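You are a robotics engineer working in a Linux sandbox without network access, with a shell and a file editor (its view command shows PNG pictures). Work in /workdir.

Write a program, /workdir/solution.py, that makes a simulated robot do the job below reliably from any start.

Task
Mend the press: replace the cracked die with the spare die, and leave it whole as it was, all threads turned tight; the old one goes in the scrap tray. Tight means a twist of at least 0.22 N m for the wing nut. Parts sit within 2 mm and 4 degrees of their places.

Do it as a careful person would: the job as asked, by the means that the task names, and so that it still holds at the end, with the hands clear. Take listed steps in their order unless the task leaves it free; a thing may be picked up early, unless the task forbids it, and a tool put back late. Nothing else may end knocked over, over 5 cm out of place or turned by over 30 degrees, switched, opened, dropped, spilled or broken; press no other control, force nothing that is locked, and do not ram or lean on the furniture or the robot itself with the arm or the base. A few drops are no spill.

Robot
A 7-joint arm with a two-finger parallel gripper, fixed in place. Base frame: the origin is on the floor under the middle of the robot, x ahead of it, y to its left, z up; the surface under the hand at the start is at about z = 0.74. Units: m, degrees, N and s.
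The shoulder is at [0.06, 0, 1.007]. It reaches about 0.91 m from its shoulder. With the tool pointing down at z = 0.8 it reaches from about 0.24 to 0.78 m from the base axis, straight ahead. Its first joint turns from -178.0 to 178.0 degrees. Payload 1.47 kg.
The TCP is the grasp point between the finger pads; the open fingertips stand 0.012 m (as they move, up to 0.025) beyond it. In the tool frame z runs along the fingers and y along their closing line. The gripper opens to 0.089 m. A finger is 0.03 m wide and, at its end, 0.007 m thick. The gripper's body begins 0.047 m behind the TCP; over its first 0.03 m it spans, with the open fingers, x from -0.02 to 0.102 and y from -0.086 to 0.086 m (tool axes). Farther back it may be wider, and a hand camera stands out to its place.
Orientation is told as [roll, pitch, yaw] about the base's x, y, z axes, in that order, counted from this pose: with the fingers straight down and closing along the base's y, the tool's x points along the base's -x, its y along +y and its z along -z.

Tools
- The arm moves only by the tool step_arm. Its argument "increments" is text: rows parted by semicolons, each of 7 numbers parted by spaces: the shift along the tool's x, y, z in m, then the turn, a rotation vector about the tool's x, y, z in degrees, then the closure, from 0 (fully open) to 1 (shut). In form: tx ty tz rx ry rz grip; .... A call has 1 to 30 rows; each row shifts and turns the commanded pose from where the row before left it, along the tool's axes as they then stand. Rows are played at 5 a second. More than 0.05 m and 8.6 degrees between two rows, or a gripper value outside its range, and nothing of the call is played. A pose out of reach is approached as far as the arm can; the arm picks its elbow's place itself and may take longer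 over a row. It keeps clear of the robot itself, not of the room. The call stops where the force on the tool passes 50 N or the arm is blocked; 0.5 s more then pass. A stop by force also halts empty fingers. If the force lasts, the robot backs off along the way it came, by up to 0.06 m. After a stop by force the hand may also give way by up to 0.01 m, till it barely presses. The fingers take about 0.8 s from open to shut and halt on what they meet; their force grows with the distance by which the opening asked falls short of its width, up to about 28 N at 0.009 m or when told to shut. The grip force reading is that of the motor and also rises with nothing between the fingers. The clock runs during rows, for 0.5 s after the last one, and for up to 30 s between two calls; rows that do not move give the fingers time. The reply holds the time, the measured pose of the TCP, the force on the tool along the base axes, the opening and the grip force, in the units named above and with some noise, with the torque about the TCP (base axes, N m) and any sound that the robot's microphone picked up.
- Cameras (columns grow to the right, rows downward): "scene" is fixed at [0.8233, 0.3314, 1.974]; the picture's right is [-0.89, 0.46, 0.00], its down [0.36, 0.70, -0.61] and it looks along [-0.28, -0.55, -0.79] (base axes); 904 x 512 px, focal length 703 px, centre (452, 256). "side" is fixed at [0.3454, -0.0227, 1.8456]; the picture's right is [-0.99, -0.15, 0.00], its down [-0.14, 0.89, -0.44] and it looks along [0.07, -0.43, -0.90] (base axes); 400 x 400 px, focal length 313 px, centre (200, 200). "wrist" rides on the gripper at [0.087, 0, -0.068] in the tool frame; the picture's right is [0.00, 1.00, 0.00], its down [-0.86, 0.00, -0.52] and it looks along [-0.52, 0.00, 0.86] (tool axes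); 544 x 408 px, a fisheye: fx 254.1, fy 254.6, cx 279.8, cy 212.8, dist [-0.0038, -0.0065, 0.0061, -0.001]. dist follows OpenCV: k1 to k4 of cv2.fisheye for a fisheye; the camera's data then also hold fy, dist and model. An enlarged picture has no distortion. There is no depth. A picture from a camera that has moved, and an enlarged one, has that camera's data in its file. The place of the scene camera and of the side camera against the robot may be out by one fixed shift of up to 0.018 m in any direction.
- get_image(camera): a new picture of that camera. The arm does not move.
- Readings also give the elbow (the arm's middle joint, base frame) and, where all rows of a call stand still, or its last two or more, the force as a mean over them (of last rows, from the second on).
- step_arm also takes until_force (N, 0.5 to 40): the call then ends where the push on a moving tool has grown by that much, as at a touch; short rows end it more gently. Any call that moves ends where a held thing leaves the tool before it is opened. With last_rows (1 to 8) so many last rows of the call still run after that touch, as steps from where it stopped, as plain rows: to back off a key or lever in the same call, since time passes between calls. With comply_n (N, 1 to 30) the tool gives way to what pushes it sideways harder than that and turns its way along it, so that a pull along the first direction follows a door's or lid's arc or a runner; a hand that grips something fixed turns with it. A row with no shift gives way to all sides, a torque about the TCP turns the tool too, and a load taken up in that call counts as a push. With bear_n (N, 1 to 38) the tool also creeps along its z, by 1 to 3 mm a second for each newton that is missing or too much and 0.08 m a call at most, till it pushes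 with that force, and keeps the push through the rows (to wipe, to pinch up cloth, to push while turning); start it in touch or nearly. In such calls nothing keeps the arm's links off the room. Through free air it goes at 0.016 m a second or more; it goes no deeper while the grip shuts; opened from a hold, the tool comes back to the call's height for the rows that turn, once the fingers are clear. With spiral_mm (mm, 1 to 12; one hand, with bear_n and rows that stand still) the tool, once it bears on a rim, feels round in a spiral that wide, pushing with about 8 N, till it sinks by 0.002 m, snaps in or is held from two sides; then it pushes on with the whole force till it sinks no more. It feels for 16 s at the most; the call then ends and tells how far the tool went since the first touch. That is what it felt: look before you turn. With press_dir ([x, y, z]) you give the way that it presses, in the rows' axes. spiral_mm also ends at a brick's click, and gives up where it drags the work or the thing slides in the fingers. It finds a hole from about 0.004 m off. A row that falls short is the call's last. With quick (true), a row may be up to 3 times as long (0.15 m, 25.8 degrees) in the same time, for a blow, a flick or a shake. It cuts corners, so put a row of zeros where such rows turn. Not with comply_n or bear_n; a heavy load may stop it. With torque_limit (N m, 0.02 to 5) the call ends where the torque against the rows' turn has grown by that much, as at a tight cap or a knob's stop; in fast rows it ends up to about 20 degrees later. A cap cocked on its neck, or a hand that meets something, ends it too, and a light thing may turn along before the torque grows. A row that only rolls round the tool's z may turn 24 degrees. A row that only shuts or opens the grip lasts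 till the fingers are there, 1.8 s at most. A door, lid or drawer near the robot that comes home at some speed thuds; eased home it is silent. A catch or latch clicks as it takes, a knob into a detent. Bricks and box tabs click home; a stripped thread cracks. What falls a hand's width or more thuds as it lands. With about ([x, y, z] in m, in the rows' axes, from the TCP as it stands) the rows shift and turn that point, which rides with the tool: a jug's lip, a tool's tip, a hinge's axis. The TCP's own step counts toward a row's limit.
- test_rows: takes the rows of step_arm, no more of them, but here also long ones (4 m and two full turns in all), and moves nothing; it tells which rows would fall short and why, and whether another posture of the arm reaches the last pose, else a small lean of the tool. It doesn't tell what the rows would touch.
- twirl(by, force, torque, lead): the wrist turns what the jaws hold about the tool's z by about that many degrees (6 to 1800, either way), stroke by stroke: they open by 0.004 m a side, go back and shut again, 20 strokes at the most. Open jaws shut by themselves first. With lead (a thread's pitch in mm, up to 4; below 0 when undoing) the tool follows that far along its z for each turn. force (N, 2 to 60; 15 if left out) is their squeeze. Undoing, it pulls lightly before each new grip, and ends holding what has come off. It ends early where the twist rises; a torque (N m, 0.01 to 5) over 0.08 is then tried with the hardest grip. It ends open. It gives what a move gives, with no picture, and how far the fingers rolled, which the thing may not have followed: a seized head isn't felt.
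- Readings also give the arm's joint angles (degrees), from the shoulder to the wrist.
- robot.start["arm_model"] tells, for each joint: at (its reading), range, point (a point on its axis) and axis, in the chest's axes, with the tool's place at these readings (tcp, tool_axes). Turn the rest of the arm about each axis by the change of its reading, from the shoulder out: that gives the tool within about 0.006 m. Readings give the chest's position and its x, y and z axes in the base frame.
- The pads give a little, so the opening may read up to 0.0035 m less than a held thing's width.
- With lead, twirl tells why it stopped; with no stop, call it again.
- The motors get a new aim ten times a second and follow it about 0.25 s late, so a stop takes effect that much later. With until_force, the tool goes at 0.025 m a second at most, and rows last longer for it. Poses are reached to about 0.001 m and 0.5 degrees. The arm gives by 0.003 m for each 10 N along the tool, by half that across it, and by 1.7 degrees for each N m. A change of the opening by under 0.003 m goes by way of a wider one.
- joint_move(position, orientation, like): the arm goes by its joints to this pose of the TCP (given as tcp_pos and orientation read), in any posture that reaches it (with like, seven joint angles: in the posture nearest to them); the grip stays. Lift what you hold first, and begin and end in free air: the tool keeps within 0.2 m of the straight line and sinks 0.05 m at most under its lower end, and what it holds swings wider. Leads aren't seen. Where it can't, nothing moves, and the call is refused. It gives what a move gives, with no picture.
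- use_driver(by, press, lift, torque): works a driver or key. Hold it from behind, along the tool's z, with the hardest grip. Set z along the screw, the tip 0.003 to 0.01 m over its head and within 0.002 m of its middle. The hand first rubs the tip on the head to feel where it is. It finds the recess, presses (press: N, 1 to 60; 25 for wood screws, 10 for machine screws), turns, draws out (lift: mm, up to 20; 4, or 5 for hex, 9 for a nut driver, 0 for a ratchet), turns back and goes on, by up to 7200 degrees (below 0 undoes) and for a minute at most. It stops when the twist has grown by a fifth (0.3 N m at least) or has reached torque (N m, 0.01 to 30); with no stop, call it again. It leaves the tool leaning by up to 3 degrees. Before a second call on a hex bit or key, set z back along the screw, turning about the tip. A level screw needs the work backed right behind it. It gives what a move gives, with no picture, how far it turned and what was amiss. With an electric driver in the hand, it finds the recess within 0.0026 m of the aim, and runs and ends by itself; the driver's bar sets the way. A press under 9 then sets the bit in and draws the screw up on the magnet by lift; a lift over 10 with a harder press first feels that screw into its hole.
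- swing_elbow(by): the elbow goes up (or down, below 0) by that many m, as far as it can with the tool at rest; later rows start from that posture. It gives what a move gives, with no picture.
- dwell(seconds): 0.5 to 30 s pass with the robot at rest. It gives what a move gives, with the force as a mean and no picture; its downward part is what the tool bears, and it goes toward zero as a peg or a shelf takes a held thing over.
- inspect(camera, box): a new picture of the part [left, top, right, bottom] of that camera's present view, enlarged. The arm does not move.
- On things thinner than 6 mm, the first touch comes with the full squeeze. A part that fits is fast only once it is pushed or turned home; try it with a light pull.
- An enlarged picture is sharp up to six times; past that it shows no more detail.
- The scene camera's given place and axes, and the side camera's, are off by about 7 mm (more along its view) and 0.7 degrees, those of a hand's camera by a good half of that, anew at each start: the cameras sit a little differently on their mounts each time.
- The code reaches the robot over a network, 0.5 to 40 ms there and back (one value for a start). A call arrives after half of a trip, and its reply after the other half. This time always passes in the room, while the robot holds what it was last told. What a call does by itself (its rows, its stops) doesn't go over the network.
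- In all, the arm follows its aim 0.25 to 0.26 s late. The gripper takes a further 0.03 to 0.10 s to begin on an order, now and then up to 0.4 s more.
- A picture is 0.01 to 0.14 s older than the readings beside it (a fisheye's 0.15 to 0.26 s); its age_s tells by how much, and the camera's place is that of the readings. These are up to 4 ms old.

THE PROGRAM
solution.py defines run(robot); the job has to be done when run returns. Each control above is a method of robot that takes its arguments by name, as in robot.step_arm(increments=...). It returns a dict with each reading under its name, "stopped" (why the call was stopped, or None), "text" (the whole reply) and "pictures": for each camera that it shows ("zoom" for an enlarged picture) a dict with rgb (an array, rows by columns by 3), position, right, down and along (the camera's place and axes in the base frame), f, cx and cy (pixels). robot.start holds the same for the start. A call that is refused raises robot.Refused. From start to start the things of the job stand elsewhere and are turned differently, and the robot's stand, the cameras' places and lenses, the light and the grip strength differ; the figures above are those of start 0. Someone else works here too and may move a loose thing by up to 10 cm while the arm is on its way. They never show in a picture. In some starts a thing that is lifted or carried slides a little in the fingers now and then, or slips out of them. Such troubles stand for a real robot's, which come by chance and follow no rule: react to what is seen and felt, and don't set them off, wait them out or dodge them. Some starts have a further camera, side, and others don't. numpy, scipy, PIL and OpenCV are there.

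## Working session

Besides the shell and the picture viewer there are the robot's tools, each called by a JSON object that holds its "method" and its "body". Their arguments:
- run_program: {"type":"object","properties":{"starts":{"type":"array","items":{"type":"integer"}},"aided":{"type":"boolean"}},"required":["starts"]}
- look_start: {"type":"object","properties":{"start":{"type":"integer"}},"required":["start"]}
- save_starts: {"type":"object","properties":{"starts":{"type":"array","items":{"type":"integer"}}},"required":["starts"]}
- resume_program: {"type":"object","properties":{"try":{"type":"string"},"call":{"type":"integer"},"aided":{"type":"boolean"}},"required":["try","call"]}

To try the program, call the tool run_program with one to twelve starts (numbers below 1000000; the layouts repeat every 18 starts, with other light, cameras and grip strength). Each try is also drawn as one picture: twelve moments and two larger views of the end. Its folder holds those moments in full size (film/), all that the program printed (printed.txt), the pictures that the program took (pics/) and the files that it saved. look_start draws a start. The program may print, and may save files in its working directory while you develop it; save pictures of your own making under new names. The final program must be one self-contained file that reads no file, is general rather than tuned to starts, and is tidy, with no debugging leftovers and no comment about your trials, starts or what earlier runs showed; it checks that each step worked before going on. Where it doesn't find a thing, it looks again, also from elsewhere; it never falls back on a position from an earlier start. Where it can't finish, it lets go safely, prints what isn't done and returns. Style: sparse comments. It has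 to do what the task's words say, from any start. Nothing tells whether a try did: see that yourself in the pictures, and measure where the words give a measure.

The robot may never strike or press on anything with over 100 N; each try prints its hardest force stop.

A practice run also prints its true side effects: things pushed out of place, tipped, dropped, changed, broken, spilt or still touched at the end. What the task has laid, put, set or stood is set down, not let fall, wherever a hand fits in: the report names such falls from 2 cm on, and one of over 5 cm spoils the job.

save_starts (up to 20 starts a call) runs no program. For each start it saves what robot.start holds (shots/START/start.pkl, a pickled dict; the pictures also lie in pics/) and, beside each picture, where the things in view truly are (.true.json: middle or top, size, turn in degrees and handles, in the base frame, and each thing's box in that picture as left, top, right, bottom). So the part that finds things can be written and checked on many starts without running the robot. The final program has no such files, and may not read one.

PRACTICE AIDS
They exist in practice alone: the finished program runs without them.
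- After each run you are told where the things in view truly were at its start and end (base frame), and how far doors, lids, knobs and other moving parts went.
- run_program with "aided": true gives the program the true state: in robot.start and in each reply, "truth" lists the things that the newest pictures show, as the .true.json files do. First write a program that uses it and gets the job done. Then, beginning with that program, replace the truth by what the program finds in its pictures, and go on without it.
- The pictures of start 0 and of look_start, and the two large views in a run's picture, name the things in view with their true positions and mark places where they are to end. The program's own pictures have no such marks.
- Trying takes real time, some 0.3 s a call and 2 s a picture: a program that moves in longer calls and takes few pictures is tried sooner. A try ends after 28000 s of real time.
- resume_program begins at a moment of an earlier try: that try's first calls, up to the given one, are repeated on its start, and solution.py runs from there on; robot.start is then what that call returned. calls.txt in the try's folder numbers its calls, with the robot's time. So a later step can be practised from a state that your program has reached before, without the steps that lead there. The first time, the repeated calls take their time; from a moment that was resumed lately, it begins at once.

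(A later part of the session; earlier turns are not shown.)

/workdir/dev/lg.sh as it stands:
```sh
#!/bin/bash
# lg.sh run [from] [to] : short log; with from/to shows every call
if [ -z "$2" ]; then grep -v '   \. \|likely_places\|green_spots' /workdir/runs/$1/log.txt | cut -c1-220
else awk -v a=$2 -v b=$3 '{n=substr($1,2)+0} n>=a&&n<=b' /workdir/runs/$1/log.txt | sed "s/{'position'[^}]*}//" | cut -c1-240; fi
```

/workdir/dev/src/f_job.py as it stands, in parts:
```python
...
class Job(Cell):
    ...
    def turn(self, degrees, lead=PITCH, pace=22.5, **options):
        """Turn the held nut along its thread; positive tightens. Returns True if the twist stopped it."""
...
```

{"method": "run_program", "body": {"starts": [100,101,102,103,104,105,106,107,108,109,110,111], "aided": true}}

```text
start 100: the program ran to its end; ended at 484 s after 316 calls; force stops 0; side effects: none; picture: runs/023_start100/film.png
truly, at the start (base frame, m): spare die middle [0.663, -0.32, 0.751], turned 6.0 degrees; brass barrel middle [0.474, -0.481, 0.862], turned -135.0 degrees; press bridge middle [0.474, -0.481, 0.936], turned -135.0 degrees; wing nut middle [0.516, -0.439, 0.929], turned -135.0 degrees; wing nut middle [0.431, -0.523, 0.929], turned -135.0 degrees; cracked die middle [0.474, -0.481, 0.815], turned -135.0 degrees; scrap tray top [0.315, -0.633, 0.744], turned -135.0 degrees
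truly, at the end (base frame, m): spare die middle [0.473, -0.48, 0.815], turned -75.0 degrees; brass barrel middle [0.473, -0.481, 0.862], turned -135.0 degrees; press bridge middle [0.473, -0.481, 0.936], turned -135.0 degrees; wing nut middle [0.411, -0.309, 0.751], turned -31.0 degrees; wing nut middle [0.361, -0.399, 0.751], turned -34.0 degrees; cracked die middle [0.312, -0.635, 0.755], turned -120.0 degrees; scrap tray top [0.315, -0.633, 0.744], turned -135.0 degrees; press stand middle [0.473, -0.481, 0.836], turned -135.0 degrees; scrap tray middle [0.315, -0.633, 0.755], turned -135.0 degrees
FAILED step 9 Trouble('the held thing left the tool; the commanded pose is now the measured one') 316 484.5

start 101: the program ran to its end; ended at 3 s after 2 calls; force stops 0; side effects: none; picture: runs/023_start101/film.png
truly, at the start (base frame, m): spare die middle [0.534, -0.37, 0.751], turned 57.0 degrees; brass barrel middle [0.438, -0.516, 0.862], turned -135.0 degrees; press bridge middle [0.438, -0.516, 0.936], turned -135.0 degrees; wing nut middle [0.481, -0.474, 0.929], turned -135.0 degrees; wing nut middle [0.396, -0.559, 0.929], turned -135.0 degrees; cracked die middle [0.438, -0.516, 0.815], turned -135.0 degrees; scrap tray top [0.279, -0.668, 0.744], turned -135.0 degrees
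truly, at the end (base frame, m): spare die middle [0.534, -0.37, 0.751], turned 57.0 degrees; brass barrel middle [0.438, -0.516, 0.862], turned -135.0 degrees; press bridge middle [0.438, -0.516, 0.936], turned -135.0 degrees; wing nut middle [0.481, -0.474, 0.929], turned -135.0 degrees; wing nut middle [0.396, -0.559, 0.929], turned -135.0 degrees; cracked die middle [0.438, -0.516, 0.815], turned -135.0 degrees; scrap tray top [0.279, -0.668, 0.744], turned -135.0 degrees; press stand middle [0.438, -0.516, 0.836], turned -135.0 degrees; scrap tray middle [0.279, -0.668, 0.755], turned -135.0 degrees
FAILED step 0 Refused('-0.0011 is not a number from 0 to 1') 2 3.1

start 102: the program ran to its end; ended at 286 s after 175 calls; force stops 0; side effects: none; picture: runs/023_start102/film.png
truly, at the start (base frame, m): spare die middle [0.626, -0.361, 0.751], turned -174.0 degrees; brass barrel middle [0.403, -0.41, 0.862], turned -135.0 degrees; press bridge middle [0.403, -0.41, 0.936], turned -135.0 degrees; wing nut middle [0.445, -0.368, 0.929], turned -135.0 degrees; wing nut middle [0.361, -0.453, 0.929], turned -135.0 degrees; scrap tray top [0.244, -0.562, 0.744], turned -135.0 degrees; press stand middle [0.403, -0.41, 0.836], turned -135.0 degrees; scrap tray middle [0.244, -0.562, 0.755], turned -135.0 degrees
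truly, at the end (base frame, m): spare die middle [0.626, -0.361, 0.751], turned -174.0 degrees; brass barrel middle [0.402, -0.41, 0.862], turned -135.0 degrees; press bridge middle [0.402, -0.41, 0.936], turned -135.0 degrees; wing nut middle [0.44, -0.37, 0.937], turned -158.0 degrees; wing nut middle [0.283, -0.301, 0.751], turned -60.0 degrees; scrap tray top [0.244, -0.562, 0.744], turned -135.0 degrees; press stand middle [0.402, -0.41, 0.836], turned -135.0 degrees; scrap tray middle [0.244, -0.562, 0.755], turned -135.0 degrees
FAILED step 2 Trouble('the held thing left the tool; the commanded pose is now the measured one') 175 285.6

start 103: the program ran to its end; ended at 482 s after 310 calls; force stops 0; side effects: none; picture: runs/023_start103/film.png
truly, at the start (base frame, m): spare die middle [0.582, -0.272, 0.751], turned -110.0 degrees; brass barrel middle [0.438, -0.375, 0.862], turned -135.0 degrees; press bridge middle [0.438, -0.375, 0.936], turned -135.0 degrees; wing nut middle [0.481, -0.332, 0.929], turned -135.0 degrees; wing nut middle [0.396, -0.417, 0.929], turned -135.0 degrees; scrap tray top [0.279, -0.527, 0.744], turned -135.0 degrees
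truly, at the end (base frame, m): spare die middle [0.437, -0.379, 0.815], turned -72.0 degrees; brass barrel middle [0.437, -0.378, 0.862], turned -131.0 degrees; press bridge middle [0.438, -0.379, 0.936], turned -132.0 degrees; wing nut middle [0.379, -0.205, 0.751], turned 150.0 degrees; wing nut middle [0.397, -0.424, 0.936], turned -137.0 degrees; cracked die middle [0.279, -0.527, 0.755], turned 135.0 degrees; scrap tray top [0.279, -0.527, 0.744], turned -135.0 degrees; press stand middle [0.438, -0.379, 0.836], turned -132.0 degrees; scrap tray middle [0.279, -0.527, 0.755], turned -135.0 degrees
FAILED step 9 Trouble('stopped in row 6: the held thing left the tool; the commanded pose is now the measured one') 310 482.4

start 104: the program ran to its end; ended at 158 s after 98 calls; force stops 0; side effects: none; picture: runs/023_start104/film.png
truly, at the start (base frame, m): spare die middle [0.517, -0.319, 0.751], turned 18.0 degrees; brass barrel middle [0.438, -0.445, 0.862], turned -135.0 degrees; press bridge middle [0.438, -0.445, 0.936], turned -135.0 degrees; wing nut middle [0.481, -0.403, 0.929], turned -135.0 degrees; wing nut middle [0.396, -0.488, 0.929], turned -135.0 degrees; cracked die middle [0.438, -0.445, 0.815], turned -135.0 degrees; scrap tray top [0.279, -0.598, 0.744], turned -135.0 degrees; press stand middle [0.438, -0.445, 0.836], turned -135.0 degrees
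truly, at the end (base frame, m): spare die middle [0.517, -0.319, 0.751], turned 18.0 degrees; brass barrel middle [0.438, -0.446, 0.862], turned -135.0 degrees; press bridge middle [0.438, -0.445, 0.937], turned -135.0 degrees; wing nut middle [0.481, -0.403, 0.929], turned -135.0 degrees; wing nut middle [0.318, -0.336, 0.751], turned -60.0 degrees; cracked die middle [0.438, -0.446, 0.815], turned -135.0 degrees; scrap tray top [0.279, -0.598, 0.744], turned -135.0 degrees; press stand middle [0.438, -0.446, 0.836], turned -135.0 degrees; scrap tray middle [0.279, -0.598, 0.755], turned -135.0 degrees
FAILED step 1 Trouble('stopped in row 9: the held thing left the tool; the commanded pose is now the measured one') 98 157.9

start 105: the program ran to its end; ended at 510 s after 345 calls; force stops 0; side effects: press nut is still touched; picture: runs/023_start105/film.png
truly, at the start (base frame, m): spare die middle [0.165, -0.377, 0.751], turned -139.0 degrees; brass barrel middle [0.368, -0.516, 0.862], turned -135.0 degrees; press bridge middle [0.368, -0.516, 0.936], turned -135.0 degrees; wing nut middle [0.41, -0.474, 0.929], turned -135.0 degrees; wing nut middle [0.325, -0.559, 0.929], turned -135.0 degrees; cracked die middle [0.368, -0.516, 0.815], turned -135.0 degrees; scrap tray top [0.208, -0.668, 0.744], turned -135.0 degrees
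truly, at the end (base frame, m): spare die middle [0.363, -0.517, 0.815], turned -129.0 degrees; brass barrel middle [0.363, -0.517, 0.862], turned -134.0 degrees; press bridge middle [0.364, -0.517, 0.936], turned -133.0 degrees; wing nut middle [0.258, -0.426, 0.751], turned -90.0 degrees; wing nut middle [0.323, -0.56, 0.936], turned 32.0 degrees; cracked die middle [0.209, -0.668, 0.755], turned -120.0 degrees; scrap tray top [0.208, -0.668, 0.744], turned -135.0 degrees; press stand middle [0.364, -0.517, 0.836], turned -133.0 degrees; scrap tray middle [0.208, -0.668, 0.755], turned -135.0 degrees; leaflet middle [0.699, -0.552, 0.873], turned -145.0 degrees
FAILED step 9 Trouble('the arm fell short of its aim') 345 510.3

start 106: the program ran to its end; ended at 3 s after 2 calls; force stops 0; side effects: none; picture: runs/023_start106/film.png
truly, at the start (base frame, m): spare die middle [0.438, -0.119, 0.751], turned 55.0 degrees; brass barrel middle [0.438, -0.375, 0.862], turned -135.0 degrees; press bridge middle [0.438, -0.375, 0.936], turned -135.0 degrees; wing nut middle [0.481, -0.332, 0.929], turned -135.0 degrees; wing nut middle [0.396, -0.417, 0.929], turned -135.0 degrees; scrap tray top [0.279, -0.527, 0.744], turned -135.0 degrees
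truly, at the end (base frame, m): spare die middle [0.438, -0.119, 0.751], turned 55.0 degrees; brass barrel middle [0.438, -0.375, 0.862], turned -135.0 degrees; press bridge middle [0.438, -0.375, 0.936], turned -135.0 degrees; wing nut middle [0.481, -0.332, 0.929], turned -135.0 degrees; wing nut middle [0.396, -0.417, 0.929], turned -135.0 degrees; scrap tray top [0.279, -0.527, 0.744], turned -135.0 degrees; press stand middle [0.438, -0.375, 0.836], turned -135.0 degrees; scrap tray middle [0.279, -0.527, 0.755], turned -135.0 degrees
FAILED step 0 Refused('-0.0011 is not a number from 0 to 1') 2 3.5

start 107: the program ran to its end; ended at 4 s after 2 calls; force stops 0; side effects: none; picture: runs/023_start107/film.png
truly, at the start (base frame, m): spare die middle [0.282, -0.371, 0.751], turned 62.0 degrees; brass barrel middle [0.332, -0.552, 0.862], turned -135.0 degrees; press bridge middle [0.332, -0.552, 0.936], turned -135.0 degrees; wing nut middle [0.375, -0.509, 0.929], turned -135.0 degrees; wing nut middle [0.29, -0.594, 0.929], turned -135.0 degrees; scrap tray top [0.173, -0.704, 0.744], turned -135.0 degrees
truly, at the end (base frame, m): spare die middle [0.282, -0.371, 0.751], turned 62.0 degrees; brass barrel middle [0.332, -0.552, 0.862], turned -135.0 degrees; press bridge middle [0.332, -0.552, 0.936], turned -135.0 degrees; wing nut middle [0.375, -0.509, 0.929], turned -135.0 degrees; wing nut middle [0.29, -0.594, 0.929], turned -135.0 degrees; scrap tray top [0.173, -0.704, 0.744], turned -135.0 degrees; press stand middle [0.332, -0.552, 0.836], turned -135.0 degrees; scrap tray middle [0.173, -0.704, 0.755], turned -135.0 degrees
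FAILED step 0 Refused('-0.0022 is not a number from 0 to 1') 2 3.6

start 108: the program ran to its end; ended at 469 s after 309 calls; force stops 0; side effects: none; picture: runs/023_start108/film.png
truly, at the start (base frame, m): spare die middle [0.519, -0.54, 0.751], turned -83.0 degrees; brass barrel middle [0.332, -0.481, 0.862], turned -135.0 degrees; press bridge middle [0.332, -0.481, 0.936], turned -135.0 degrees; wing nut middle [0.375, -0.438, 0.929], turned -135.0 degrees; wing nut middle [0.29, -0.523, 0.929], turned -135.0 degrees; scrap tray top [0.173, -0.633, 0.744], turned -135.0 degrees; press stand middle [0.332, -0.481, 0.836], turned -135.0 degrees
truly, at the end (base frame, m): spare die middle [0.33, -0.471, 0.815], turned -124.0 degrees; brass barrel middle [0.33, -0.471, 0.862], turned -135.0 degrees; press bridge middle [0.33, -0.471, 0.936], turned -139.0 degrees; wing nut middle [0.272, -0.311, 0.751], turned -60.0 degrees; wing nut middle [0.285, -0.511, 0.936], turned -139.0 degrees; cracked die middle [0.173, -0.633, 0.755], turned -120.0 degrees; scrap tray top [0.173, -0.633, 0.744], turned -135.0 degrees; press stand middle [0.33, -0.471, 0.836], turned -138.0 degrees; scrap tray middle [0.173, -0.633, 0.755], turned -135.0 degrees
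FAILED step 9 Trouble('stopped in row 8: the held thing left the tool; the commanded pose is now the measured one') 309 468.9

start 109: the program ran to its end; ended at 3 s after 2 calls; force stops 0; side effects: none; picture: runs/023_start109/film.png
truly, at the start (base frame, m): spare die middle [0.618, -0.457, 0.751], turned 43.0 degrees; brass barrel middle [0.438, -0.516, 0.862], turned -135.0 degrees; press bridge middle [0.438, -0.516, 0.936], turned -135.0 degrees; wing nut middle [0.481, -0.474, 0.929], turned -135.0 degrees; wing nut middle [0.396, -0.559, 0.929], turned -135.0 degrees; scrap tray top [0.279, -0.668, 0.744], turned -135.0 degrees
truly, at the end (base frame, m): spare die middle [0.618, -0.457, 0.751], turned 43.0 degrees; brass barrel middle [0.438, -0.516, 0.862], turned -135.0 degrees; press bridge middle [0.438, -0.516, 0.936], turned -135.0 degrees; wing nut middle [0.481, -0.474, 0.929], turned -135.0 degrees; wing nut middle [0.396, -0.559, 0.929], turned -135.0 degrees; scrap tray top [0.279, -0.668, 0.744], turned -135.0 degrees; press stand middle [0.438, -0.516, 0.836], turned -135.0 degrees; scrap tray middle [0.279, -0.668, 0.755], turned -135.0 degrees
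FAILED step 0 Refused('-0.0011 is not a number from 0 to 1') 2 2.8

start 110: the program ran to its end; ended at 319 s after 202 calls; force stops 0; side effects: none; picture: runs/023_start110/film.png
truly, at the start (base frame, m): spare die middle [0.487, -0.262, 0.751], turned 121.0 degrees; brass barrel middle [0.403, -0.41, 0.862], turned -135.0 degrees; press bridge middle [0.403, -0.41, 0.936], turned -135.0 degrees; wing nut middle [0.445, -0.368, 0.929], turned -135.0 degrees; wing nut middle [0.361, -0.453, 0.929], turned -135.0 degrees; scrap tray top [0.244, -0.562, 0.744], turned -135.0 degrees; press stand middle [0.403, -0.41, 0.836], turned -135.0 degrees; scrap tray middle [0.244, -0.562, 0.755], turned -135.0 degrees
truly, at the end (base frame, m): spare die middle [0.487, -0.262, 0.751], turned 121.0 degrees; brass barrel middle [0.403, -0.409, 0.862], turned -135.0 degrees; press bridge middle [0.622, -0.138, 0.788], turned -120.0 degrees; wing nut middle [0.343, -0.24, 0.751], turned -60.0 degrees; wing nut middle [0.283, -0.299, 0.751], turned -90.0 degrees; cracked die middle [0.403, -0.409, 0.815], turned -135.0 degrees; scrap tray top [0.244, -0.562, 0.744], turned -135.0 degrees; leaflet middle [0.747, -0.437, 0.873], turned -154.0 degrees; press stand middle [0.403, -0.409, 0.836], turned -135.0 degrees
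FAILED step 3 Trouble('the bridge did not meet the ground where it should') 202 319.4

start 111: the program ran to its end; ended at 346 s after 220 calls; force stops 0; side effects: press barrel is still touched; picture: runs/023_start111/film.png
truly, at the start (base frame, m): spare die middle [0.467, -0.307, 0.751], turned 22.0 degrees; brass barrel middle [0.474, -0.481, 0.862], turned -135.0 degrees; press bridge middle [0.474, -0.481, 0.936], turned -135.0 degrees; wing nut middle [0.516, -0.439, 0.929], turned -135.0 degrees; wing nut middle [0.431, -0.523, 0.929], turned -135.0 degrees; cracked die middle [0.474, -0.481, 0.815], turned -135.0 degrees; scrap tray top [0.315, -0.633, 0.744], turned -135.0 degrees; scrap tray middle [0.315, -0.633, 0.755], turned -135.0 degrees
truly, at the end (base frame, m): spare die middle [0.467, -0.307, 0.751], turned 22.0 degrees; brass barrel middle [0.344, -0.422, 0.784], turned -83.0 degrees; press bridge middle [0.604, -0.191, 0.788], turned -120.0 degrees; wing nut middle [0.294, -0.432, 0.751], turned -90.0 degrees; wing nut middle [0.354, -0.372, 0.751], turned -30.0 degrees; cracked die middle [0.473, -0.481, 0.815], turned -135.0 degrees; scrap tray top [0.315, -0.633, 0.744], turned -135.0 degrees; press stand middle [0.474, -0.481, 0.836], turned -135.0 degrees; scrap tray middle [0.315, -0.633, 0.755], turned -135.0 degrees
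FAILED step 4 Trouble('the barrel did not meet the ground where it should') 220 345.5
```

```bash
cd /workdir/dev; for s in 100:310:316 102:168:175 103:303:310 104:88:98; do IFS=: read a b c <<<"$s"; echo "== $a"; ./lg.sh 023_start$a $b $c | cut -c1-200; done
```

```text
== 100
[310 474] sight first wing nut True [ 353.4  -371.74  750.85] yaw 152.3 tilt 0.0 | err [-0.6   0.26 -0.15] yaw -0.7 truetilt 0 (0.1s) [0.71]
[311 475]    . step_ 1  [0.3542, -0.373, 0.8123] [-0.1, -0.1, 152.4] F [0.0, 0.1, 0.7] M [0.0, -0.02, 0.0] op 0.0224 j -3.5 -25.3  
[312 477]    . step_ 7 {'until_force': 5} [0.3539, -0.3718, 0.7791] [-0.1, -0.1, 152.5] F [0.2, -0.6, -0.4] M [0.03, 0.01, 0.02] op 0.0224 j -3.4 -25.7  
[312 477] settle [ 0.5  -0.06  0.2 ] [0.13 0.04 0.22] (0.0s) []
[313 478]    . step_ 2  [0.3539, -0.3718, 0.7791] [-0.1, -0.1, 152.5] F [0.03, -0.08, 0.16] M [0.0, -0.01, 0.01] op 0.0039 j -3.4 -25.7  
[314 480]    . step_ 6 {'until_force': 14} [0.3538, -0.3723, 0.7989] [-0.1, -0.1, 152.5] F [-0.5, -0.3, 0.3] M [-0.01, -0.03, -0.01] op 0.0039 j -3.6 -25.5  
[315 482]    . step_ 9  [0.3537, -0.3715, 1.0498] [-0.2, -0.2, 152.5] F [-1.1, 0.0, -0.5] M [0.02, -0.02, 0.03] op 0.0039 j -5.4 -24.1  
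[316 484]    . joint 1  [0.4109, -0.4773, 1.0628] [0.2, -0.5, 83.9] F [-1.0, 0.0, -1.6] M [0.01, -0.05, 0.02] op 0.0001 j -1.9 41.9 STOP the held thing left the tool; the commanded pose is now the mea
[316 484]       SLID first wing nut [-69.41  56.83 284.37] [0.361, -0.399, 0.751] 0
[316 484] Traceback (most recent call last):
== 102
[168 276]    . step_ 11  [0.4455, -0.3672, 0.9757] [-0.1, -0.1, 44.1] F [-0.3, -0.2, -0.4] M [0.03, -0.01, 0.03] op 0.0221 j -10.1 90.6  
[169 277]    . step_ 3  [0.4446, -0.3658, 0.9651] [-0.1, -0.1, 43.8] F [-0.2, -0.3, -0.1] M [0.0, 0.0, 0.0] op 0.0221 j -10.1 90.9  
[170 278]    . step_ 1  [0.4453, -0.3666, 0.9649] [-0.2, -0.1, 43.9] F [1.36, -1.86, -0.22] M [-0.05, -0.03, 0.0] op 0.0042 j -10.1 90.9  
[171 280]    . step_ 9  [0.4446, -0.368, 0.9656] [-0.1, -0.1, -134.8] F [-0.6, 0.3, 3.0] M [0.01, -0.01, -0.03] op 0.0042 j 2.8 -88.4  
[172 282]    . step_ 3  [0.4452, -0.368, 0.9708] [-0.2, -0.1, -135.1] F [-0.76, 0.23, 0.3] M [0.02, -0.01, -0.01] op 0.0042 j 2.7 -88.1  
[172 282] on_thread False 7.5 (0.0s) []
[173 283]    . step_ 6 {'until_force': 14} [0.4451, -0.3678, 0.9927] [-0.1, -0.1, -135.1] F [0.2, -0.8, -1.1] M [0.0, 0.0, -0.01] op 0.0042 j 2.6 -88.1  
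[173 283] choose second wing nut (45, 0, (array([ 0.34, -0.24,  0.74]), -30)) (0.2s) []
[174 285]    . step_ 2  [0.4441, -0.3671, 1.0503] [-0.1, -0.1, -135.1] F [0.2, -1.0, -0.1] M [0.03, -0.01, 0.01] op 0.0 j 2.4 -88.2  
[174 285]       SLID second wing nut [-5.39 -0.12 84.03] [0.44, -0.37, 0.937] 33
[175 286]    . joint 1  [0.4428, -0.3657, 1.0525] [0.1, -0.1, -136.1] F [0.5, -0.3, 2.3] M [0.02, 0.0, 0.0] op 0.0 j 2.1 -87.3 STOP the held thing left the tool; the commanded pose is now the measured
[175 286]       SLID second wing nut [-5.43  1.48 86.23] [0.44, -0.37, 0.937] 33
[175 286] Traceback (most recent call last):
== 103
[303 472]    . step_ 9  [0.3294, -0.2709, 1.0483] [-0.1, -0.1, 150.0] F [0.0, -0.6, 0.4] M [0.02, 0.02, -0.03] op 0.0041 j -2.3 -14.5  
[304 474]    . joint 1  [0.3958, -0.4173, 1.0479] [-0.1, 0.1, 45.4] F [-0.4, -0.2, -1.7] M [0.03, 0.03, 0.03] op 0.0041 j -4.2 82.9  
[305 475]    . step_ 3  [0.3959, -0.4168, 0.9896] [-0.1, 0.1, 45.5] F [0.6, 1.1, 0.3] M [0.05, -0.02, 0.01] op 0.0041 j -4.6 82.7  
[306 475] sight_held first wing nut [ 394.97 -417.68  960.7 ] yaw 45.7 tilt 0.7 | err [-0.03 -0.68  0.7 ] yaw 0.7 truetilt 0 inhand [ 1.14  0.17 39.75] [  0.69  -0.42 -57.29] (0.1s) [0.32 0.82]
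[306 475] sight press True [ 437.94 -374.27  835.4 ] yaw 45.1 tilt 0.0 | err [-0.06  0.73 -0.6 ] yaw 0.1 truetilt 0 (0.4s) [0.67 0.67 0.44 0.48 0.23 0.25]
[307 477]    . step_ 2  [0.3964, -0.4157, 0.9894] [-0.3, 0.7, 45.0] F [0.0, 0.2, 0.0] M [-0.02, 0.01, -0.04] op 0.0041 j -4.6 83.9  
[308 479]    . step_ 9 {'until_force': 3} [0.3966, -0.4157, 0.9723] [-0.3, 0.7, 45.0] F [0.3, 0.5, -0.1] M [0.01, 0.01, 0.02] op 0.0041 j -4.7 83.8  
[308 479] settle [-0.07 -0.13 -0.33] [0.07 0.09 0.09] (0.0s) []
[309 481]    . step_ 10 {'until_force': 3} [0.396, -0.4162, 0.9661] [-0.3, 0.8, 44.9] F [-2.6, -0.8, -0.3] M [0.02, 0.08, 0.01] op 0.0041 j -4.8 83.8 STOP stopped in row 5: the force on the tool chang
[310 482]    . step_ 8  [0.4049, -0.4099, 0.9711] [0.6, 0.8, 127.4] F [0.7, 0.1, -0.9] M [0.0, 0.02, -0.01] op 0.0 j 0.4 3.3 STOP stopped in row 6: the held thing left the tool; the commanded pose is 
[310 482]       SLID first wing nut [ 4.65 14.38  6.44] [0.397, -0.424, 0.936] 0
[310 482] Traceback (most recent call last):
== 104
[88 141]    . step_ 3  [0.3961, -0.4878, 0.9637] [0.0, -0.2, -146.0] F [0.19, -1.13, -6.34] M [-0.03, 0.0, 0.05] op 0.0041 j 25.3 -82.3  
[89 141]    . step_ 1  [0.3961, -0.4878, 0.9637] [0.1, -0.2, -146.1] F [-1.4, 1.2, -0.5] M [0.06, 0.02, 0.02] op 0.0041 j 25.2 -82.2  
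[89 141] on_thread True 7.46 (0.0s) []
[90 144]    . step_ 11  [0.3959, -0.488, 0.9754] [-0.1, -0.1, 33.7] F [-0.5, 0.0, 0.6] M [0.0, -0.03, -0.02] op 0.022 j -2.0 90.2  
[91 145]    . step_ 3  [0.3959, -0.4882, 0.9638] [0.0, -0.1, 34.4] F [0.5, -1.2, 0.2] M [-0.02, 0.01, 0.03] op 0.022 j -2.0 89.5  
[92 147]    . step_ 1  [0.396, -0.488, 0.9646] [0.0, -0.1, 34.4] F [0.12, 0.13, -0.1] M [-0.01, -0.03, -0.01] op 0.004 j -2.0 89.5  
[93 149]    . step_ 8  [0.3965, -0.4878, 0.9648] [0.1, -0.1, -146.3] F [0.0, -0.1, 0.5] M [0.0, 0.02, 0.0] op 0.004 j 25.7 -81.9  
[94 150]    . step_ 3  [0.3964, -0.4878, 0.9696] [0.0, -0.1, -146.3] F [0.2, -0.31, -0.27] M [-0.01, 0.04, 0.02] op 0.004 j 25.7 -82.0  
[94 150] on_thread False 8.09 (0.0s) []
[95 152]    . step_ 6 {'until_force': 14} [0.3958, -0.4878, 0.9921] [0.1, -0.1, -146.3] F [1.2, 0.9, 0.4] M [-0.03, 0.0, 0.0] op 0.004 j 25.6 -82.3  
[95 152] choose first wing nut (34, 0, (array([ 0.32, -0.34,  0.74]), 120)) (0.3s) []
[96 153]    . step_ 2  [0.3957, -0.4867, 1.0501] [0.0, -0.1, -146.3] F [-0.3, -1.5, 1.3] M [0.02, -0.01, 0.0] op 0.004 j 25.3 -83.0  
[97 156]    . joint 1  [0.3177, -0.3357, 1.0489] [0.0, -0.2, 120.1] F [-0.5, 0.9, -0.7] M [-0.01, -0.03, 0.0] op 0.004 j 2.1 7.1  
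[98 158]    . step_ 9  [0.318, -0.3356, 0.8269] [0.0, -0.5, 120.2] F [0.1, 0.3, -0.1] M [-0.03, 0.01, 0.02] op 0.0 j 0.4 7.3 STOP stopped in row 9: the held thing left the tool; the commanded pose is 
[98 158]       SLID first wing nut [ 0.98  0.16 47.61] [0.318, -0.336, 0.751] 0
[98 158] Traceback (most recent call last):
```

```bash
cd /workdir/dev; for s in 108:300:309 110:192:202 111:212:220; do IFS=: read a b c <<<"$s"; echo "== $a"; ./lg.sh 023_start$a $b $c | cut -c1-200; done
```

```text
== 108
[300 454]    . step_ 2  [0.2116, -0.3709, 0.7793] [0.0, -0.1, 120.5] F [-0.12, -0.05, 0.0] M [0.01, 0.0, 0.0] op 0.004 j -2.3 -8.6  
[301 456]    . step_ 6 {'until_force': 14} [0.2119, -0.3717, 0.7996] [0.1, -0.1, 120.5] F [0.3, 0.5, -0.8] M [-0.02, -0.01, 0.0] op 0.004 j -2.6 -8.5  
[302 458]    . step_ 9  [0.2111, -0.3706, 1.0502] [0.0, -0.2, 120.5] F [0.0, 0.2, -0.3] M [0.0, 0.05, 0.0] op 0.004 j 0.2 -8.3  
[303 460]    . joint 1  [0.291, -0.5225, 1.0491] [-0.2, -0.2, 45.5] F [0.1, 0.1, 0.2] M [0.02, 0.01, 0.01] op 0.004 j -1.2 68.0  
[304 461]    . step_ 3  [0.2899, -0.5227, 0.9904] [-0.2, -0.2, 45.6] F [-1.1, 0.7, -0.4] M [0.02, 0.02, 0.01] op 0.004 j -1.8 67.6  
[305 461] sight_held first wing nut [ 289.89 -523.11  961.95] yaw 45.6 tilt 0.2 | err [-0.11 -0.11 -0.05] yaw -0.4 truetilt 1 inhand [ 0.41 -0.18 39.3 ] [ -0.1  -0.  -57.3] (0.1s) [0.79 0.83]
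[305 461] sight press True [ 331.31 -480.05  835.5 ] yaw 45.3 tilt 0.0 | err [-0.69  0.95 -0.5 ] yaw 0.3 truetilt 0 (0.4s) [0.65 0.65 0.41 0.39 0.28 0.29]
[306 463]    . step_ 2  [0.2888, -0.5225, 0.991] [-0.2, -0.2, 45.6] F [-0.1, -0.4, -0.4] M [-0.02, -0.02, 0.02] op 0.004 j -1.8 67.5  
[307 465]    . step_ 9 {'until_force': 3} [0.2891, -0.5223, 0.9721] [-0.1, -0.2, 45.6] F [-0.2, -0.2, -0.5] M [0.02, 0.02, 0.01] op 0.004 j -2.0 67.5  
[307 465] settle [-0.13  0.04 -0.2 ] [ 0.   -0.14  0.31] (0.0s) []
[308 467]    . step_ 10 {'until_force': 3} [0.2897, -0.5229, 0.9647] [-0.2, -0.1, 45.6] F [0.7, 0.2, 0.2] M [0.03, -0.01, -0.03] op 0.004 j -2.1 67.5 STOP stopped in row 6: the force on the tool chang
[309 469]    . step_ 8  [0.2907, -0.5211, 0.971] [0.4, -0.4, 163.5] F [0.5, 0.8, 0.5] M [0.01, 0.01, 0.0] op 0.0001 j 12.6 -46.3 STOP stopped in row 8: the held thing left the tool; the commanded pose
[309 469]       SLID first wing nut [-8.49 -8.13  6.55] [0.285, -0.511, 0.936] 0
[309 469] Traceback (most recent call last):
== 110
[192 306] sight bridge True [ 402.69 -409.36  936.62] yaw 45.6 tilt 0.0 | err [-0.31 -0.36  0.62] yaw 0.6 truetilt 0 (0.1s) [0.77]
[193 307]    . step_ 1  [0.4027, -0.41, 1.0356] [-0.1, 0.0, 135.5] F [-0.8, -0.2, -0.1] M [0.01, 0.0, 0.01] op 0.036 j -5.2 -6.4  
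[194 309]    . step_ 9 {'until_force': 5} [0.4023, -0.4092, 0.9923] [0.0, 0.0, 135.6] F [0.9, 0.5, -0.9] M [0.0, 0.02, -0.01] op 0.036 j -5.4 -6.4  
[194 309] settle [-0.39  0.16  0.75] [ 0.   -0.    0.03] (0.0s) []
[195 310]    . step_ 2  [0.4022, -0.4092, 0.9922] [-0.1, 0.0, 135.5] F [-0.03, -0.52, -0.2] M [0.03, -0.04, 0.01] op 0.0182 j -5.4 -6.5  
[196 313]    . step_ 9 {'until_force': 14} [0.4032, -0.4096, 1.0267] [0.0, 0.0, 135.6] F [0.5, 0.3, -2.6] M [-0.03, -0.02, 0.0] op 0.0182 j -5.7 -6.4  
[196 313] choose bridge (-44, 0, (array([ 0.62, -0.14,  0.76]), 60)) (0.4s) []
[197 314]    . step_ 2  [0.4026, -0.4091, 1.069] [0.0, -0.1, 135.6] F [-0.3, 0.5, -2.5] M [0.04, -0.02, 0.0] op 0.0182 j -5.9 -6.4  
[198 316]    . joint 1  [0.6232, -0.1387, 1.069] [-0.3, -0.1, 150.0] F [0.2, -0.6, -2.2] M [-0.02, 0.0, 0.04] op 0.0182 j -0.4 15.9  
[199 318]    . step_ 8  [0.6217, -0.1389, 0.8892] [-0.3, 0.0, 149.9] F [-0.2, 0.5, -2.8] M [0.01, -0.04, 0.01] op 0.0182 j -0.7 15.8  
[200 318] sight_held bridge [ 622.44 -138.84  833.62] yaw 59.9 tilt 0.2 | err [0.44 0.16 0.62] yaw -0.1 truetilt 0 inhand [ 0.67 -0.06 86.1 ] [  0.   -0.1 -57.3] (0.1s) [0.8 0.8]
[201 319]    . step_ 2  [0.6239, -0.1395, 0.8608] [-0.5, 0.4, 150.0] F [1.5, -0.3, 3.9] M [-0.09, 0.14, -0.02] op 0.012 j -0.7 15.5  
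[201 319]       SLID bridge [-3.57  0.4  16.2 ] [0.622, -0.138, 0.789] 0
[202 319]    . step_ 11 {'until_force': 2.5} [0.6231, -0.1402, 0.8603] [-0.2, 0.4, 149.8] F [-0.2, -0.6, 1.6] M [-0.01, 0.0, 0.0] op 0.0 j -0.9 15.8 STOP stopped in row 1: the force on the tool change
[202 319]       SLID bridge [-3.24 -0.98 16.71] [0.622, -0.138, 0.788] 0
[202 319] Traceback (most recent call last):
== 111
[212 334]    . step_ 10 {'until_force': 5} [0.4732, -0.4808, 0.9063] [0.2, 0.0, 95.7] F [0.6, -1.0, 0.7] M [-0.02, 0.01, 0.0] op 0.0693 j -2.3 34.3  
[212 334] settle [-0.35 -0.06 -0.11] [-0.01  0.2   0.03] (0.0s) []
[213 335]    . step_ 2  [0.4735, -0.4808, 0.9068] [0.2, 0.1, 95.7] F [0.45, -0.13, -0.04] M [0.03, 0.05, -0.01] op 0.0491 j -2.3 34.3  
[214 337]    . step_ 5 {'until_force': 14} [0.4735, -0.4813, 0.9248] [0.2, 0.1, 95.7] F [0.6, 0.0, -4.9] M [0.0, 0.01, 0.01] op 0.0491 j -2.5 34.3  
[214 337] choose barrel (-84, 0, (array([ 0.34, -0.42,  0.74]), 90)) (0.1s) []
[215 339]    . step_ 5  [0.4742, -0.48, 1.0537] [0.2, 0.0, 95.7] F [-0.3, 0.0, -4.3] M [-0.03, -0.04, -0.02] op 0.0491 j -3.2 34.3  
[216 341]    . joint 1  [0.3433, -0.4204, 1.0541] [0.3, 0.2, 142.5] F [0.1, -0.6, -3.5] M [-0.01, 0.01, -0.02] op 0.0483 j -0.6 -18.4  
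[217 343]    . step_ 8  [0.343, -0.4226, 0.874] [0.3, 0.2, 142.4] F [0.4, 0.1, -3.6] M [0.0, -0.03, 0.0] op 0.0483 j -2.0 -18.7  
[218 343] sight_held barrel [ 342.64 -422.69  828.57] yaw 89.9 tilt 0.4 | err [-0.36  0.31  0.57] yaw 173.9 truetilt 0 inhand [-0.61 -0.05 89.43] [  0.32   0.05 -57.3 ] (0.1s) [0.54 0.86]
[219 344]    . step_ 2  [0.3444, -0.4212, 0.8408] [0.1, 0.4, 142.4] F [-0.7, 0.3, -3.7] M [0.0, -0.02, 0.01] op 0.0483 j -2.0 -19.0  
[219 344]       SLID barrel [-0.42  0.01  4.37] [0.344, -0.421, 0.791] 0
[220 346]    . step_ 11 {'until_force': 2.5} [0.3437, -0.4223, 0.8358] [0.1, 0.4, 142.4] F [0.1, 0.3, -2.5] M [-0.02, -0.05, 0.01] op 0.0483 j -2.1 -19.2 STOP stopped in row 6: the force on the tool c
[220 346]       SLID barrel [ 0.06 -0.5   6.37] [0.344, -0.422, 0.784] 0
[220 346] Traceback (most recent call last):
```

```bash
cd /workdir/dev; ./lg.sh 023_start105 330 345 | cut -c1-200; echo; ./lg.sh 022_start18 329 336 | cut -c1-200;  ./lg.sh 022_start18 411 432 | cut -c1-200; ls ../runs/023_start108 ../runs/023_start108/film; tail -3 ../runs/023_start108/calls.txt
```

```text
[330 488]    . step_ 2  [0.2881, -0.367, 0.779] [-0.1, 0.0, 120.2] F [0.12, -0.01, 0.18] M [-0.03, -0.01, -0.02] op 0.0039 j -1.8 1.0  
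[331 490]    . step_ 6 {'until_force': 14} [0.288, -0.3664, 0.7994] [0.0, 0.0, 120.2] F [0.2, 1.0, -0.9] M [0.0, 0.0, -0.01] op 0.0039 j -2.0 1.1  
[332 492]    . step_ 9  [0.2879, -0.3659, 1.0504] [0.0, -0.1, 120.3] F [0.7, -0.4, -0.1] M [-0.01, -0.03, 0.0] op 0.0039 j -3.8 2.2  
[333 494]    . joint 1  [0.325, -0.5586, 1.0506] [-0.1, -0.1, 45.1] F [-0.2, 0.0, -1.0] M [0.04, 0.0, 0.0] op 0.0039 j -1.2 69.9  
[334 495]    . step_ 3  [0.3263, -0.5584, 0.9905] [-0.1, -0.1, 45.2] F [0.1, -0.1, -0.6] M [0.03, -0.01, 0.0] op 0.0039 j -1.7 69.7  
[335 495] sight_held first wing nut [ 326.35 -558.42  962.45] yaw 45.2 tilt 0.1 | err [ 0.35 -0.42  0.45] yaw 0.2 truetilt 0 inhand [ 0.03  0.02 38.9 ] [  0.   -0.1 -57.3] (0.1s) [0.83 0.76]
[335 495] sight press True [ 366.79 -515.81  835.6 ] yaw 44.9 tilt 0.0 | err [-0.21  0.19 -0.4 ] yaw -0.1 truetilt 0 (0.5s) [0.64 0.64 0.34 0.49 0.2  0.25]
[336 497]    . step_ 2  [0.3252, -0.5584, 0.9904] [-0.1, -0.1, 45.2] F [0.1, -0.6, -0.6] M [-0.06, 0.0, -0.01] op 0.0039 j -1.7 69.6  
[337 499]    . step_ 9 {'until_force': 3} [0.3245, -0.5583, 0.973] [-0.1, -0.1, 45.2] F [-0.3, 0.0, -0.5] M [0.02, 0.0, -0.01] op 0.0039 j -1.9 69.5  
[338 500]    . step_ 2  [0.3234, -0.5583, 0.9719] [-0.1, -0.1, 44.7] F [-0.3, -0.6, -0.1] M [0.0, 0.03, 0.02] op 0.0039 j -2.0 69.8  
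[339 501]    . step_ 2  [0.3246, -0.5584, 0.9718] [-0.1, -0.1, 44.7] F [0.4, -0.2, 0.1] M [0.0, -0.04, 0.02] op 0.0039 j -2.0 69.9  
[339 501] settle [ 0.3  -0.25 -0.2 ] [ 0.07 -0.07 -0.29] (0.0s) []
[340 502]    . step_ 10 {'until_force': 3} [0.3244, -0.5584, 0.9644] [-0.1, -0.1, 44.7] F [-0.5, 1.0, -0.3] M [-0.01, 0.01, -0.02] op 0.0039 j -2.1 69.9 STOP stopped in row 5: the force on the tool ch
[341 504]    . step_ 8  [0.3273, -0.5604, 0.9667] [0.8, 0.2, -154.5] F [4.2, -6.1, 2.0] M [-0.18, -0.1, 0.06] op 0.0075 j 22.2 -83.5  
[341 504]       SLID first wing nut [-5.91  6.34  2.72] [0.325, -0.569, 0.936] 0
[342 506]    . step_ 4 {'until_force': 2} [0.3271, -0.5629, 0.9672] [1.3, 0.0, -154.0] F [1.1, -8.0, -1.1] M [-0.18, -0.01, 0.07] op 0.0044 j 22.0 -83.9 STOP stopped in row 3: the force on the tool ch
[342 506]       SLID first wing nut [-7.31  0.3   3.17] [0.321, -0.567, 0.936] 0
[343 506]    . step_ 1  [0.3271, -0.5629, 0.9672] [1.4, 0.0, -154.0] F [2.7, -7.4, 0.4] M [-0.18, -0.02, 0.13] op 0.0044 j 22.1 -84.0  
[343 506]       SLID first wing nut [-7.31  0.25  3.17] [0.321, -0.567, 0.936] 0
[344 509]    . step_ 12  [0.3175, -0.5638, 0.9663] [-0.5, 0.9, 31.5] F [-12.5, -1.4, 3.7] M [-0.05, 0.3, 0.04] op 0.0044 j -7.6 81.4  
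[344 509]       SLID first wing nut [-7.18  0.63  2.14] [0.323, -0.56, 0.936] 0
[345 510]    . step_ 3  [0.3174, -0.5637, 0.9663] [-0.4, 0.8, 31.3] F [-10.05, -4.93, -3.97] M [-0.1, 0.2, 0.06] op 0.0041 j -7.7 81.5  
[345 510]       SLID first wing nut [-7.16  0.46  2.15] [0.323, -0.56, 0.936] 0
[345 510] Traceback (most recent call last):

[329 498]    . step_ 2  [0.2898, -0.5229, 0.9701] [0.0, 0.9, 45.2] F [0.8, -0.7, -0.6] M [-0.02, -0.02, 0.0] op 0.004 j -4.9 68.0  
[329 498] settle [ 0.15 -0.19 -0.29] [-0.16  0.12  0.18] (0.0s) []
[330 500]    . step_ 10 {'until_force': 3} [0.2896, -0.5232, 0.963] [0.0, 0.8, 45.2] F [-0.4, -0.4, -0.2] M [-0.02, -0.02, 0.0] op 0.004 j -5.0 67.9 STOP stopped in row 6: the force on the tool change
[331 502]    . step_ 6 {'bear_n': 4} [0.2895, -0.5226, 0.9627] [-0.8, 0.4, -37.0] F [-0.6, -0.4, 3.0] M [0.04, 0.03, -0.01] op 0.004 j -17.5 147.2  
[332 503]    . step_ 4  [0.2894, -0.5226, 0.9627] [-0.7, 0.3, -36.9] F [0.22, -1.1, -3.51] M [0.01, -0.05, -0.02] op 0.004 j -17.6 147.0  
[333 504]    . step_ 1  [0.2894, -0.5226, 0.9627] [-0.7, 0.3, -36.9] F [-0.6, 1.8, 2.1] M [0.08, 0.04, -0.02] op 0.004 j -17.6 147.0  
[334 505]    . step_ 2  [0.2894, -0.5226, 0.9606] [-0.7, 0.3, -36.9] F [-0.49, 0.06, 0.39] M [-0.01, -0.03, 0.02] op 0.0218 j -17.6 147.0  
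[335 506]    . step_ 4  [0.2909, -0.5241, 0.9948] [-0.8, 0.3, -36.9] F [-0.8, 0.6, 0.4] M [0.01, 0.0, 0.01] op 0.0218 j -18.1 147.2  
[336 506] sight first wing nut True [ 289.5  -523.25  935.06] yaw -36.7 tilt 0.8 | err [-0.5  -0.25 -0.94] yaw 0.3 truetilt 0 (0.1s) [0.74]
[336 506] choose first wing nut (-37, 1, None) (0.0s) []
[411 631]    . step_ 2  [0.3746, -0.4376, 0.9713] [0.1, 0.7, 45.0] F [0.0, 0.2, 0.2] M [-0.01, -0.01, 0.02] op 0.004 j -1.5 81.0  
[411 631] settle [-0.31  0.3   0.24] [0.24 0.08 0.39] (0.0s) []
[412 633]    . step_ 10 {'until_force': 3} [0.3748, -0.4378, 0.9637] [0.1, 0.6, 45.0] F [-0.2, 0.1, 0.8] M [0.04, -0.06, 0.02] op 0.004 j -1.6 80.9 STOP stopped in row 6: the force on the tool changed
[413 634]    . step_ 5 {'bear_n': 4} [0.3748, -0.4382, 0.9634] [-0.5, 0.4, -24.5] F [0.0, 0.5, 4.0] M [0.12, 0.26, 0.04] op 0.004 j -9.8 149.0  
[414 636]    . step_ 4  [0.3748, -0.4382, 0.9634] [-0.5, 0.3, -24.5] F [0.59, -0.28, -1.5] M [-0.01, -0.05, 0.0] op 0.004 j -9.8 149.0  
[415 637]    . step_ 4 {'until_force': 2} [0.3748, -0.4382, 0.9634] [-0.6, 0.3, -24.5] F [-0.4, -0.6, 0.2] M [-0.03, -0.04, -0.03] op 0.004 j -9.9 149.0 STOP stopped in row 4: the force on the tool ch
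[416 641]    . step_ 14  [0.3739, -0.4374, 0.9628] [0.7, -0.2, 155.8] F [0.7, 0.5, 0.2] M [-0.01, -0.01, -0.01] op 0.022 j 2.0 -29.1  
[417 642]    . step_ 1  [0.3738, -0.4377, 0.9628] [0.8, -0.2, 155.8] F [0.06, -0.11, 0.2] M [-0.04, 0.0, 0.0] op 0.0041 j 2.0 -29.1  
[418 645]    . step_ 12 {'bear_n': 4} [0.3753, -0.4383, 0.9621] [-0.8, 0.3, -23.5] F [3.3, -1.8, 4.7] M [0.12, 0.12, 0.03] op 0.0041 j -18.3 146.7  
[419 646]    . step_ 4  [0.3752, -0.4383, 0.9622] [-0.8, 0.2, -23.5] F [2.59, -1.65, -0.08] M [-0.02, -0.04, 0.01] op 0.0041 j -18.3 146.6  
[420 647]    . step_ 4 {'until_force': 2} [0.3752, -0.4383, 0.9622] [-0.8, 0.2, -23.5] F [1.2, -1.5, 0.4] M [-0.01, -0.03, 0.06] op 0.0041 j -18.3 146.5 STOP stopped in row 3: the force on the tool ch
[421 651]    . step_ 14  [0.3726, -0.4366, 0.9626] [0.4, -0.1, 156.5] F [0.3, -0.9, -0.2] M [0.0, -0.01, 0.0] op 0.0219 j -5.0 -31.4  
[422 652]    . step_ 1  [0.3725, -0.4369, 0.9624] [0.8, 0.0, 156.5] F [-0.13, -0.78, 0.2] M [-0.02, 0.02, 0.02] op 0.004 j -5.0 -31.2  
[423 655]    . step_ 13 {'bear_n': 4} [0.3763, -0.4387, 0.9618] [-0.7, -0.3, -24.4] F [6.1, -5.9, 4.4] M [0.01, 0.2, 0.02] op 0.004 j -24.7 146.0  
[423 655]       SLID second wing nut [ 2.31  0.14 -1.62] [0.374, -0.438, 0.935] 0
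[424 656]    . step_ 4  [0.3759, -0.4382, 0.9619] [-0.8, -0.4, -24.4] F [5.68, -6.65, -0.03] M [-0.15, -0.11, 0.04] op 0.004 j -24.7 146.0  
[424 656]       SLID second wing nut [ 1.79 -0.11 -1.52] [0.374, -0.438, 0.935] 0
[425 658]    . step_ 4 {'until_force': 2} [0.3762, -0.4385, 0.9618] [-0.8, -0.3, -24.4] F [0.6, -0.7, 0.5] M [0.02, -0.04, 0.01] op 0.004 j -24.8 146.0 STOP stopped in row 3: the force on the tool cha
[425 658]       SLID second wing nut [ 2.14  0.04 -1.62] [0.374, -0.438, 0.935] 0
[426 661]    . step_ 14  [0.3753, -0.437, 0.9615] [0.9, 0.2, 155.4] F [0.0, 0.2, -0.2] M [0.02, 0.0, -0.01] op 0.0221 j -9.8 -30.7  
[427 662]    . step_ 1  [0.3747, -0.4377, 0.9614] [1.0, 0.2, 155.4] F [0.04, -1.32, 0.0] M [-0.05, -0.01, 0.0] op 0.0042 j -9.9 -30.7  
[428 666]    . step_ 13 {'bear_n': 4} [0.374, -0.4375, 0.9607] [-0.7, 0.2, -25.0] F [-4.0, 2.8, 4.4] M [0.06, 0.16, 0.04] op 0.0042 j -29.9 145.5  
[429 667]    . step_ 4  [0.374, -0.4374, 0.9607] [-0.9, 0.1, -24.9] F [-1.97, -0.88, -0.06] M [0.02, 0.19, 0.03] op 0.0042 j -29.9 145.7  
[430 668]    . step_ 4 {'until_force': 2} [0.374, -0.4374, 0.9607] [-0.9, 0.0, -24.9] F [-1.2, -0.4, 0.2] M [0.02, 0.05, -0.02] op 0.0042 j -29.9 145.6 STOP stopped in row 3: the force on the tool cha
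[431 672]    . step_ 14  [0.3751, -0.4385, 0.9598] [0.7, 0.5, 155.1] F [-0.2, -0.5, 0.3] M [0.01, -0.01, 0.01] op 0.0218 j -13.7 -31.5  
[432 673]    . step_ 1  [0.376, -0.4386, 0.9597] [0.7, 0.5, 155.1] F [0.01, 0.34, 0.2] M [0.03, -0.03, 0.01] op 0.0041 j -13.7 -31.5  
[432 673] Traceback (most recent call last):
../runs/023_start108:
calls.txt
film
film.png
log.txt
pics
printed.txt
solution.py
state0.pkl
state1.pkl
state2.pkl
state3.pkl
state4.pkl
state5.pkl
state6.pkl
state7.pkl
state8.pkl
state9.pkl
views.pkl

../runs/023_start108/film:
00_0s.png
01_27s.png
02_50s.png
03_75s.png
04_105s.png
05_132s.png
06_159s.png
07_200s.png
08_250s.png
09_311s.png
10_387s.png
11_469s.png
307 465.2 s step_arm
308 466.9 s step_arm
309 468.9 s step_arm
```

```bash
cd /workdir/dev
python3 - <<'E'
from PIL import Image
import glob
f=sorted(glob.glob('/workdir/runs/023_start102/film/*'))[-1]; im=Image.open(f); print(im.size)
im=Image.open('/workdir/runs/023_start102/film.png'); print(im.size)
w,h=im.size; im.crop((0,int(h*0.55),w,h)).save('/tmp/m.png')
E
```

```text
(640, 400)
(1280, 1000)
```

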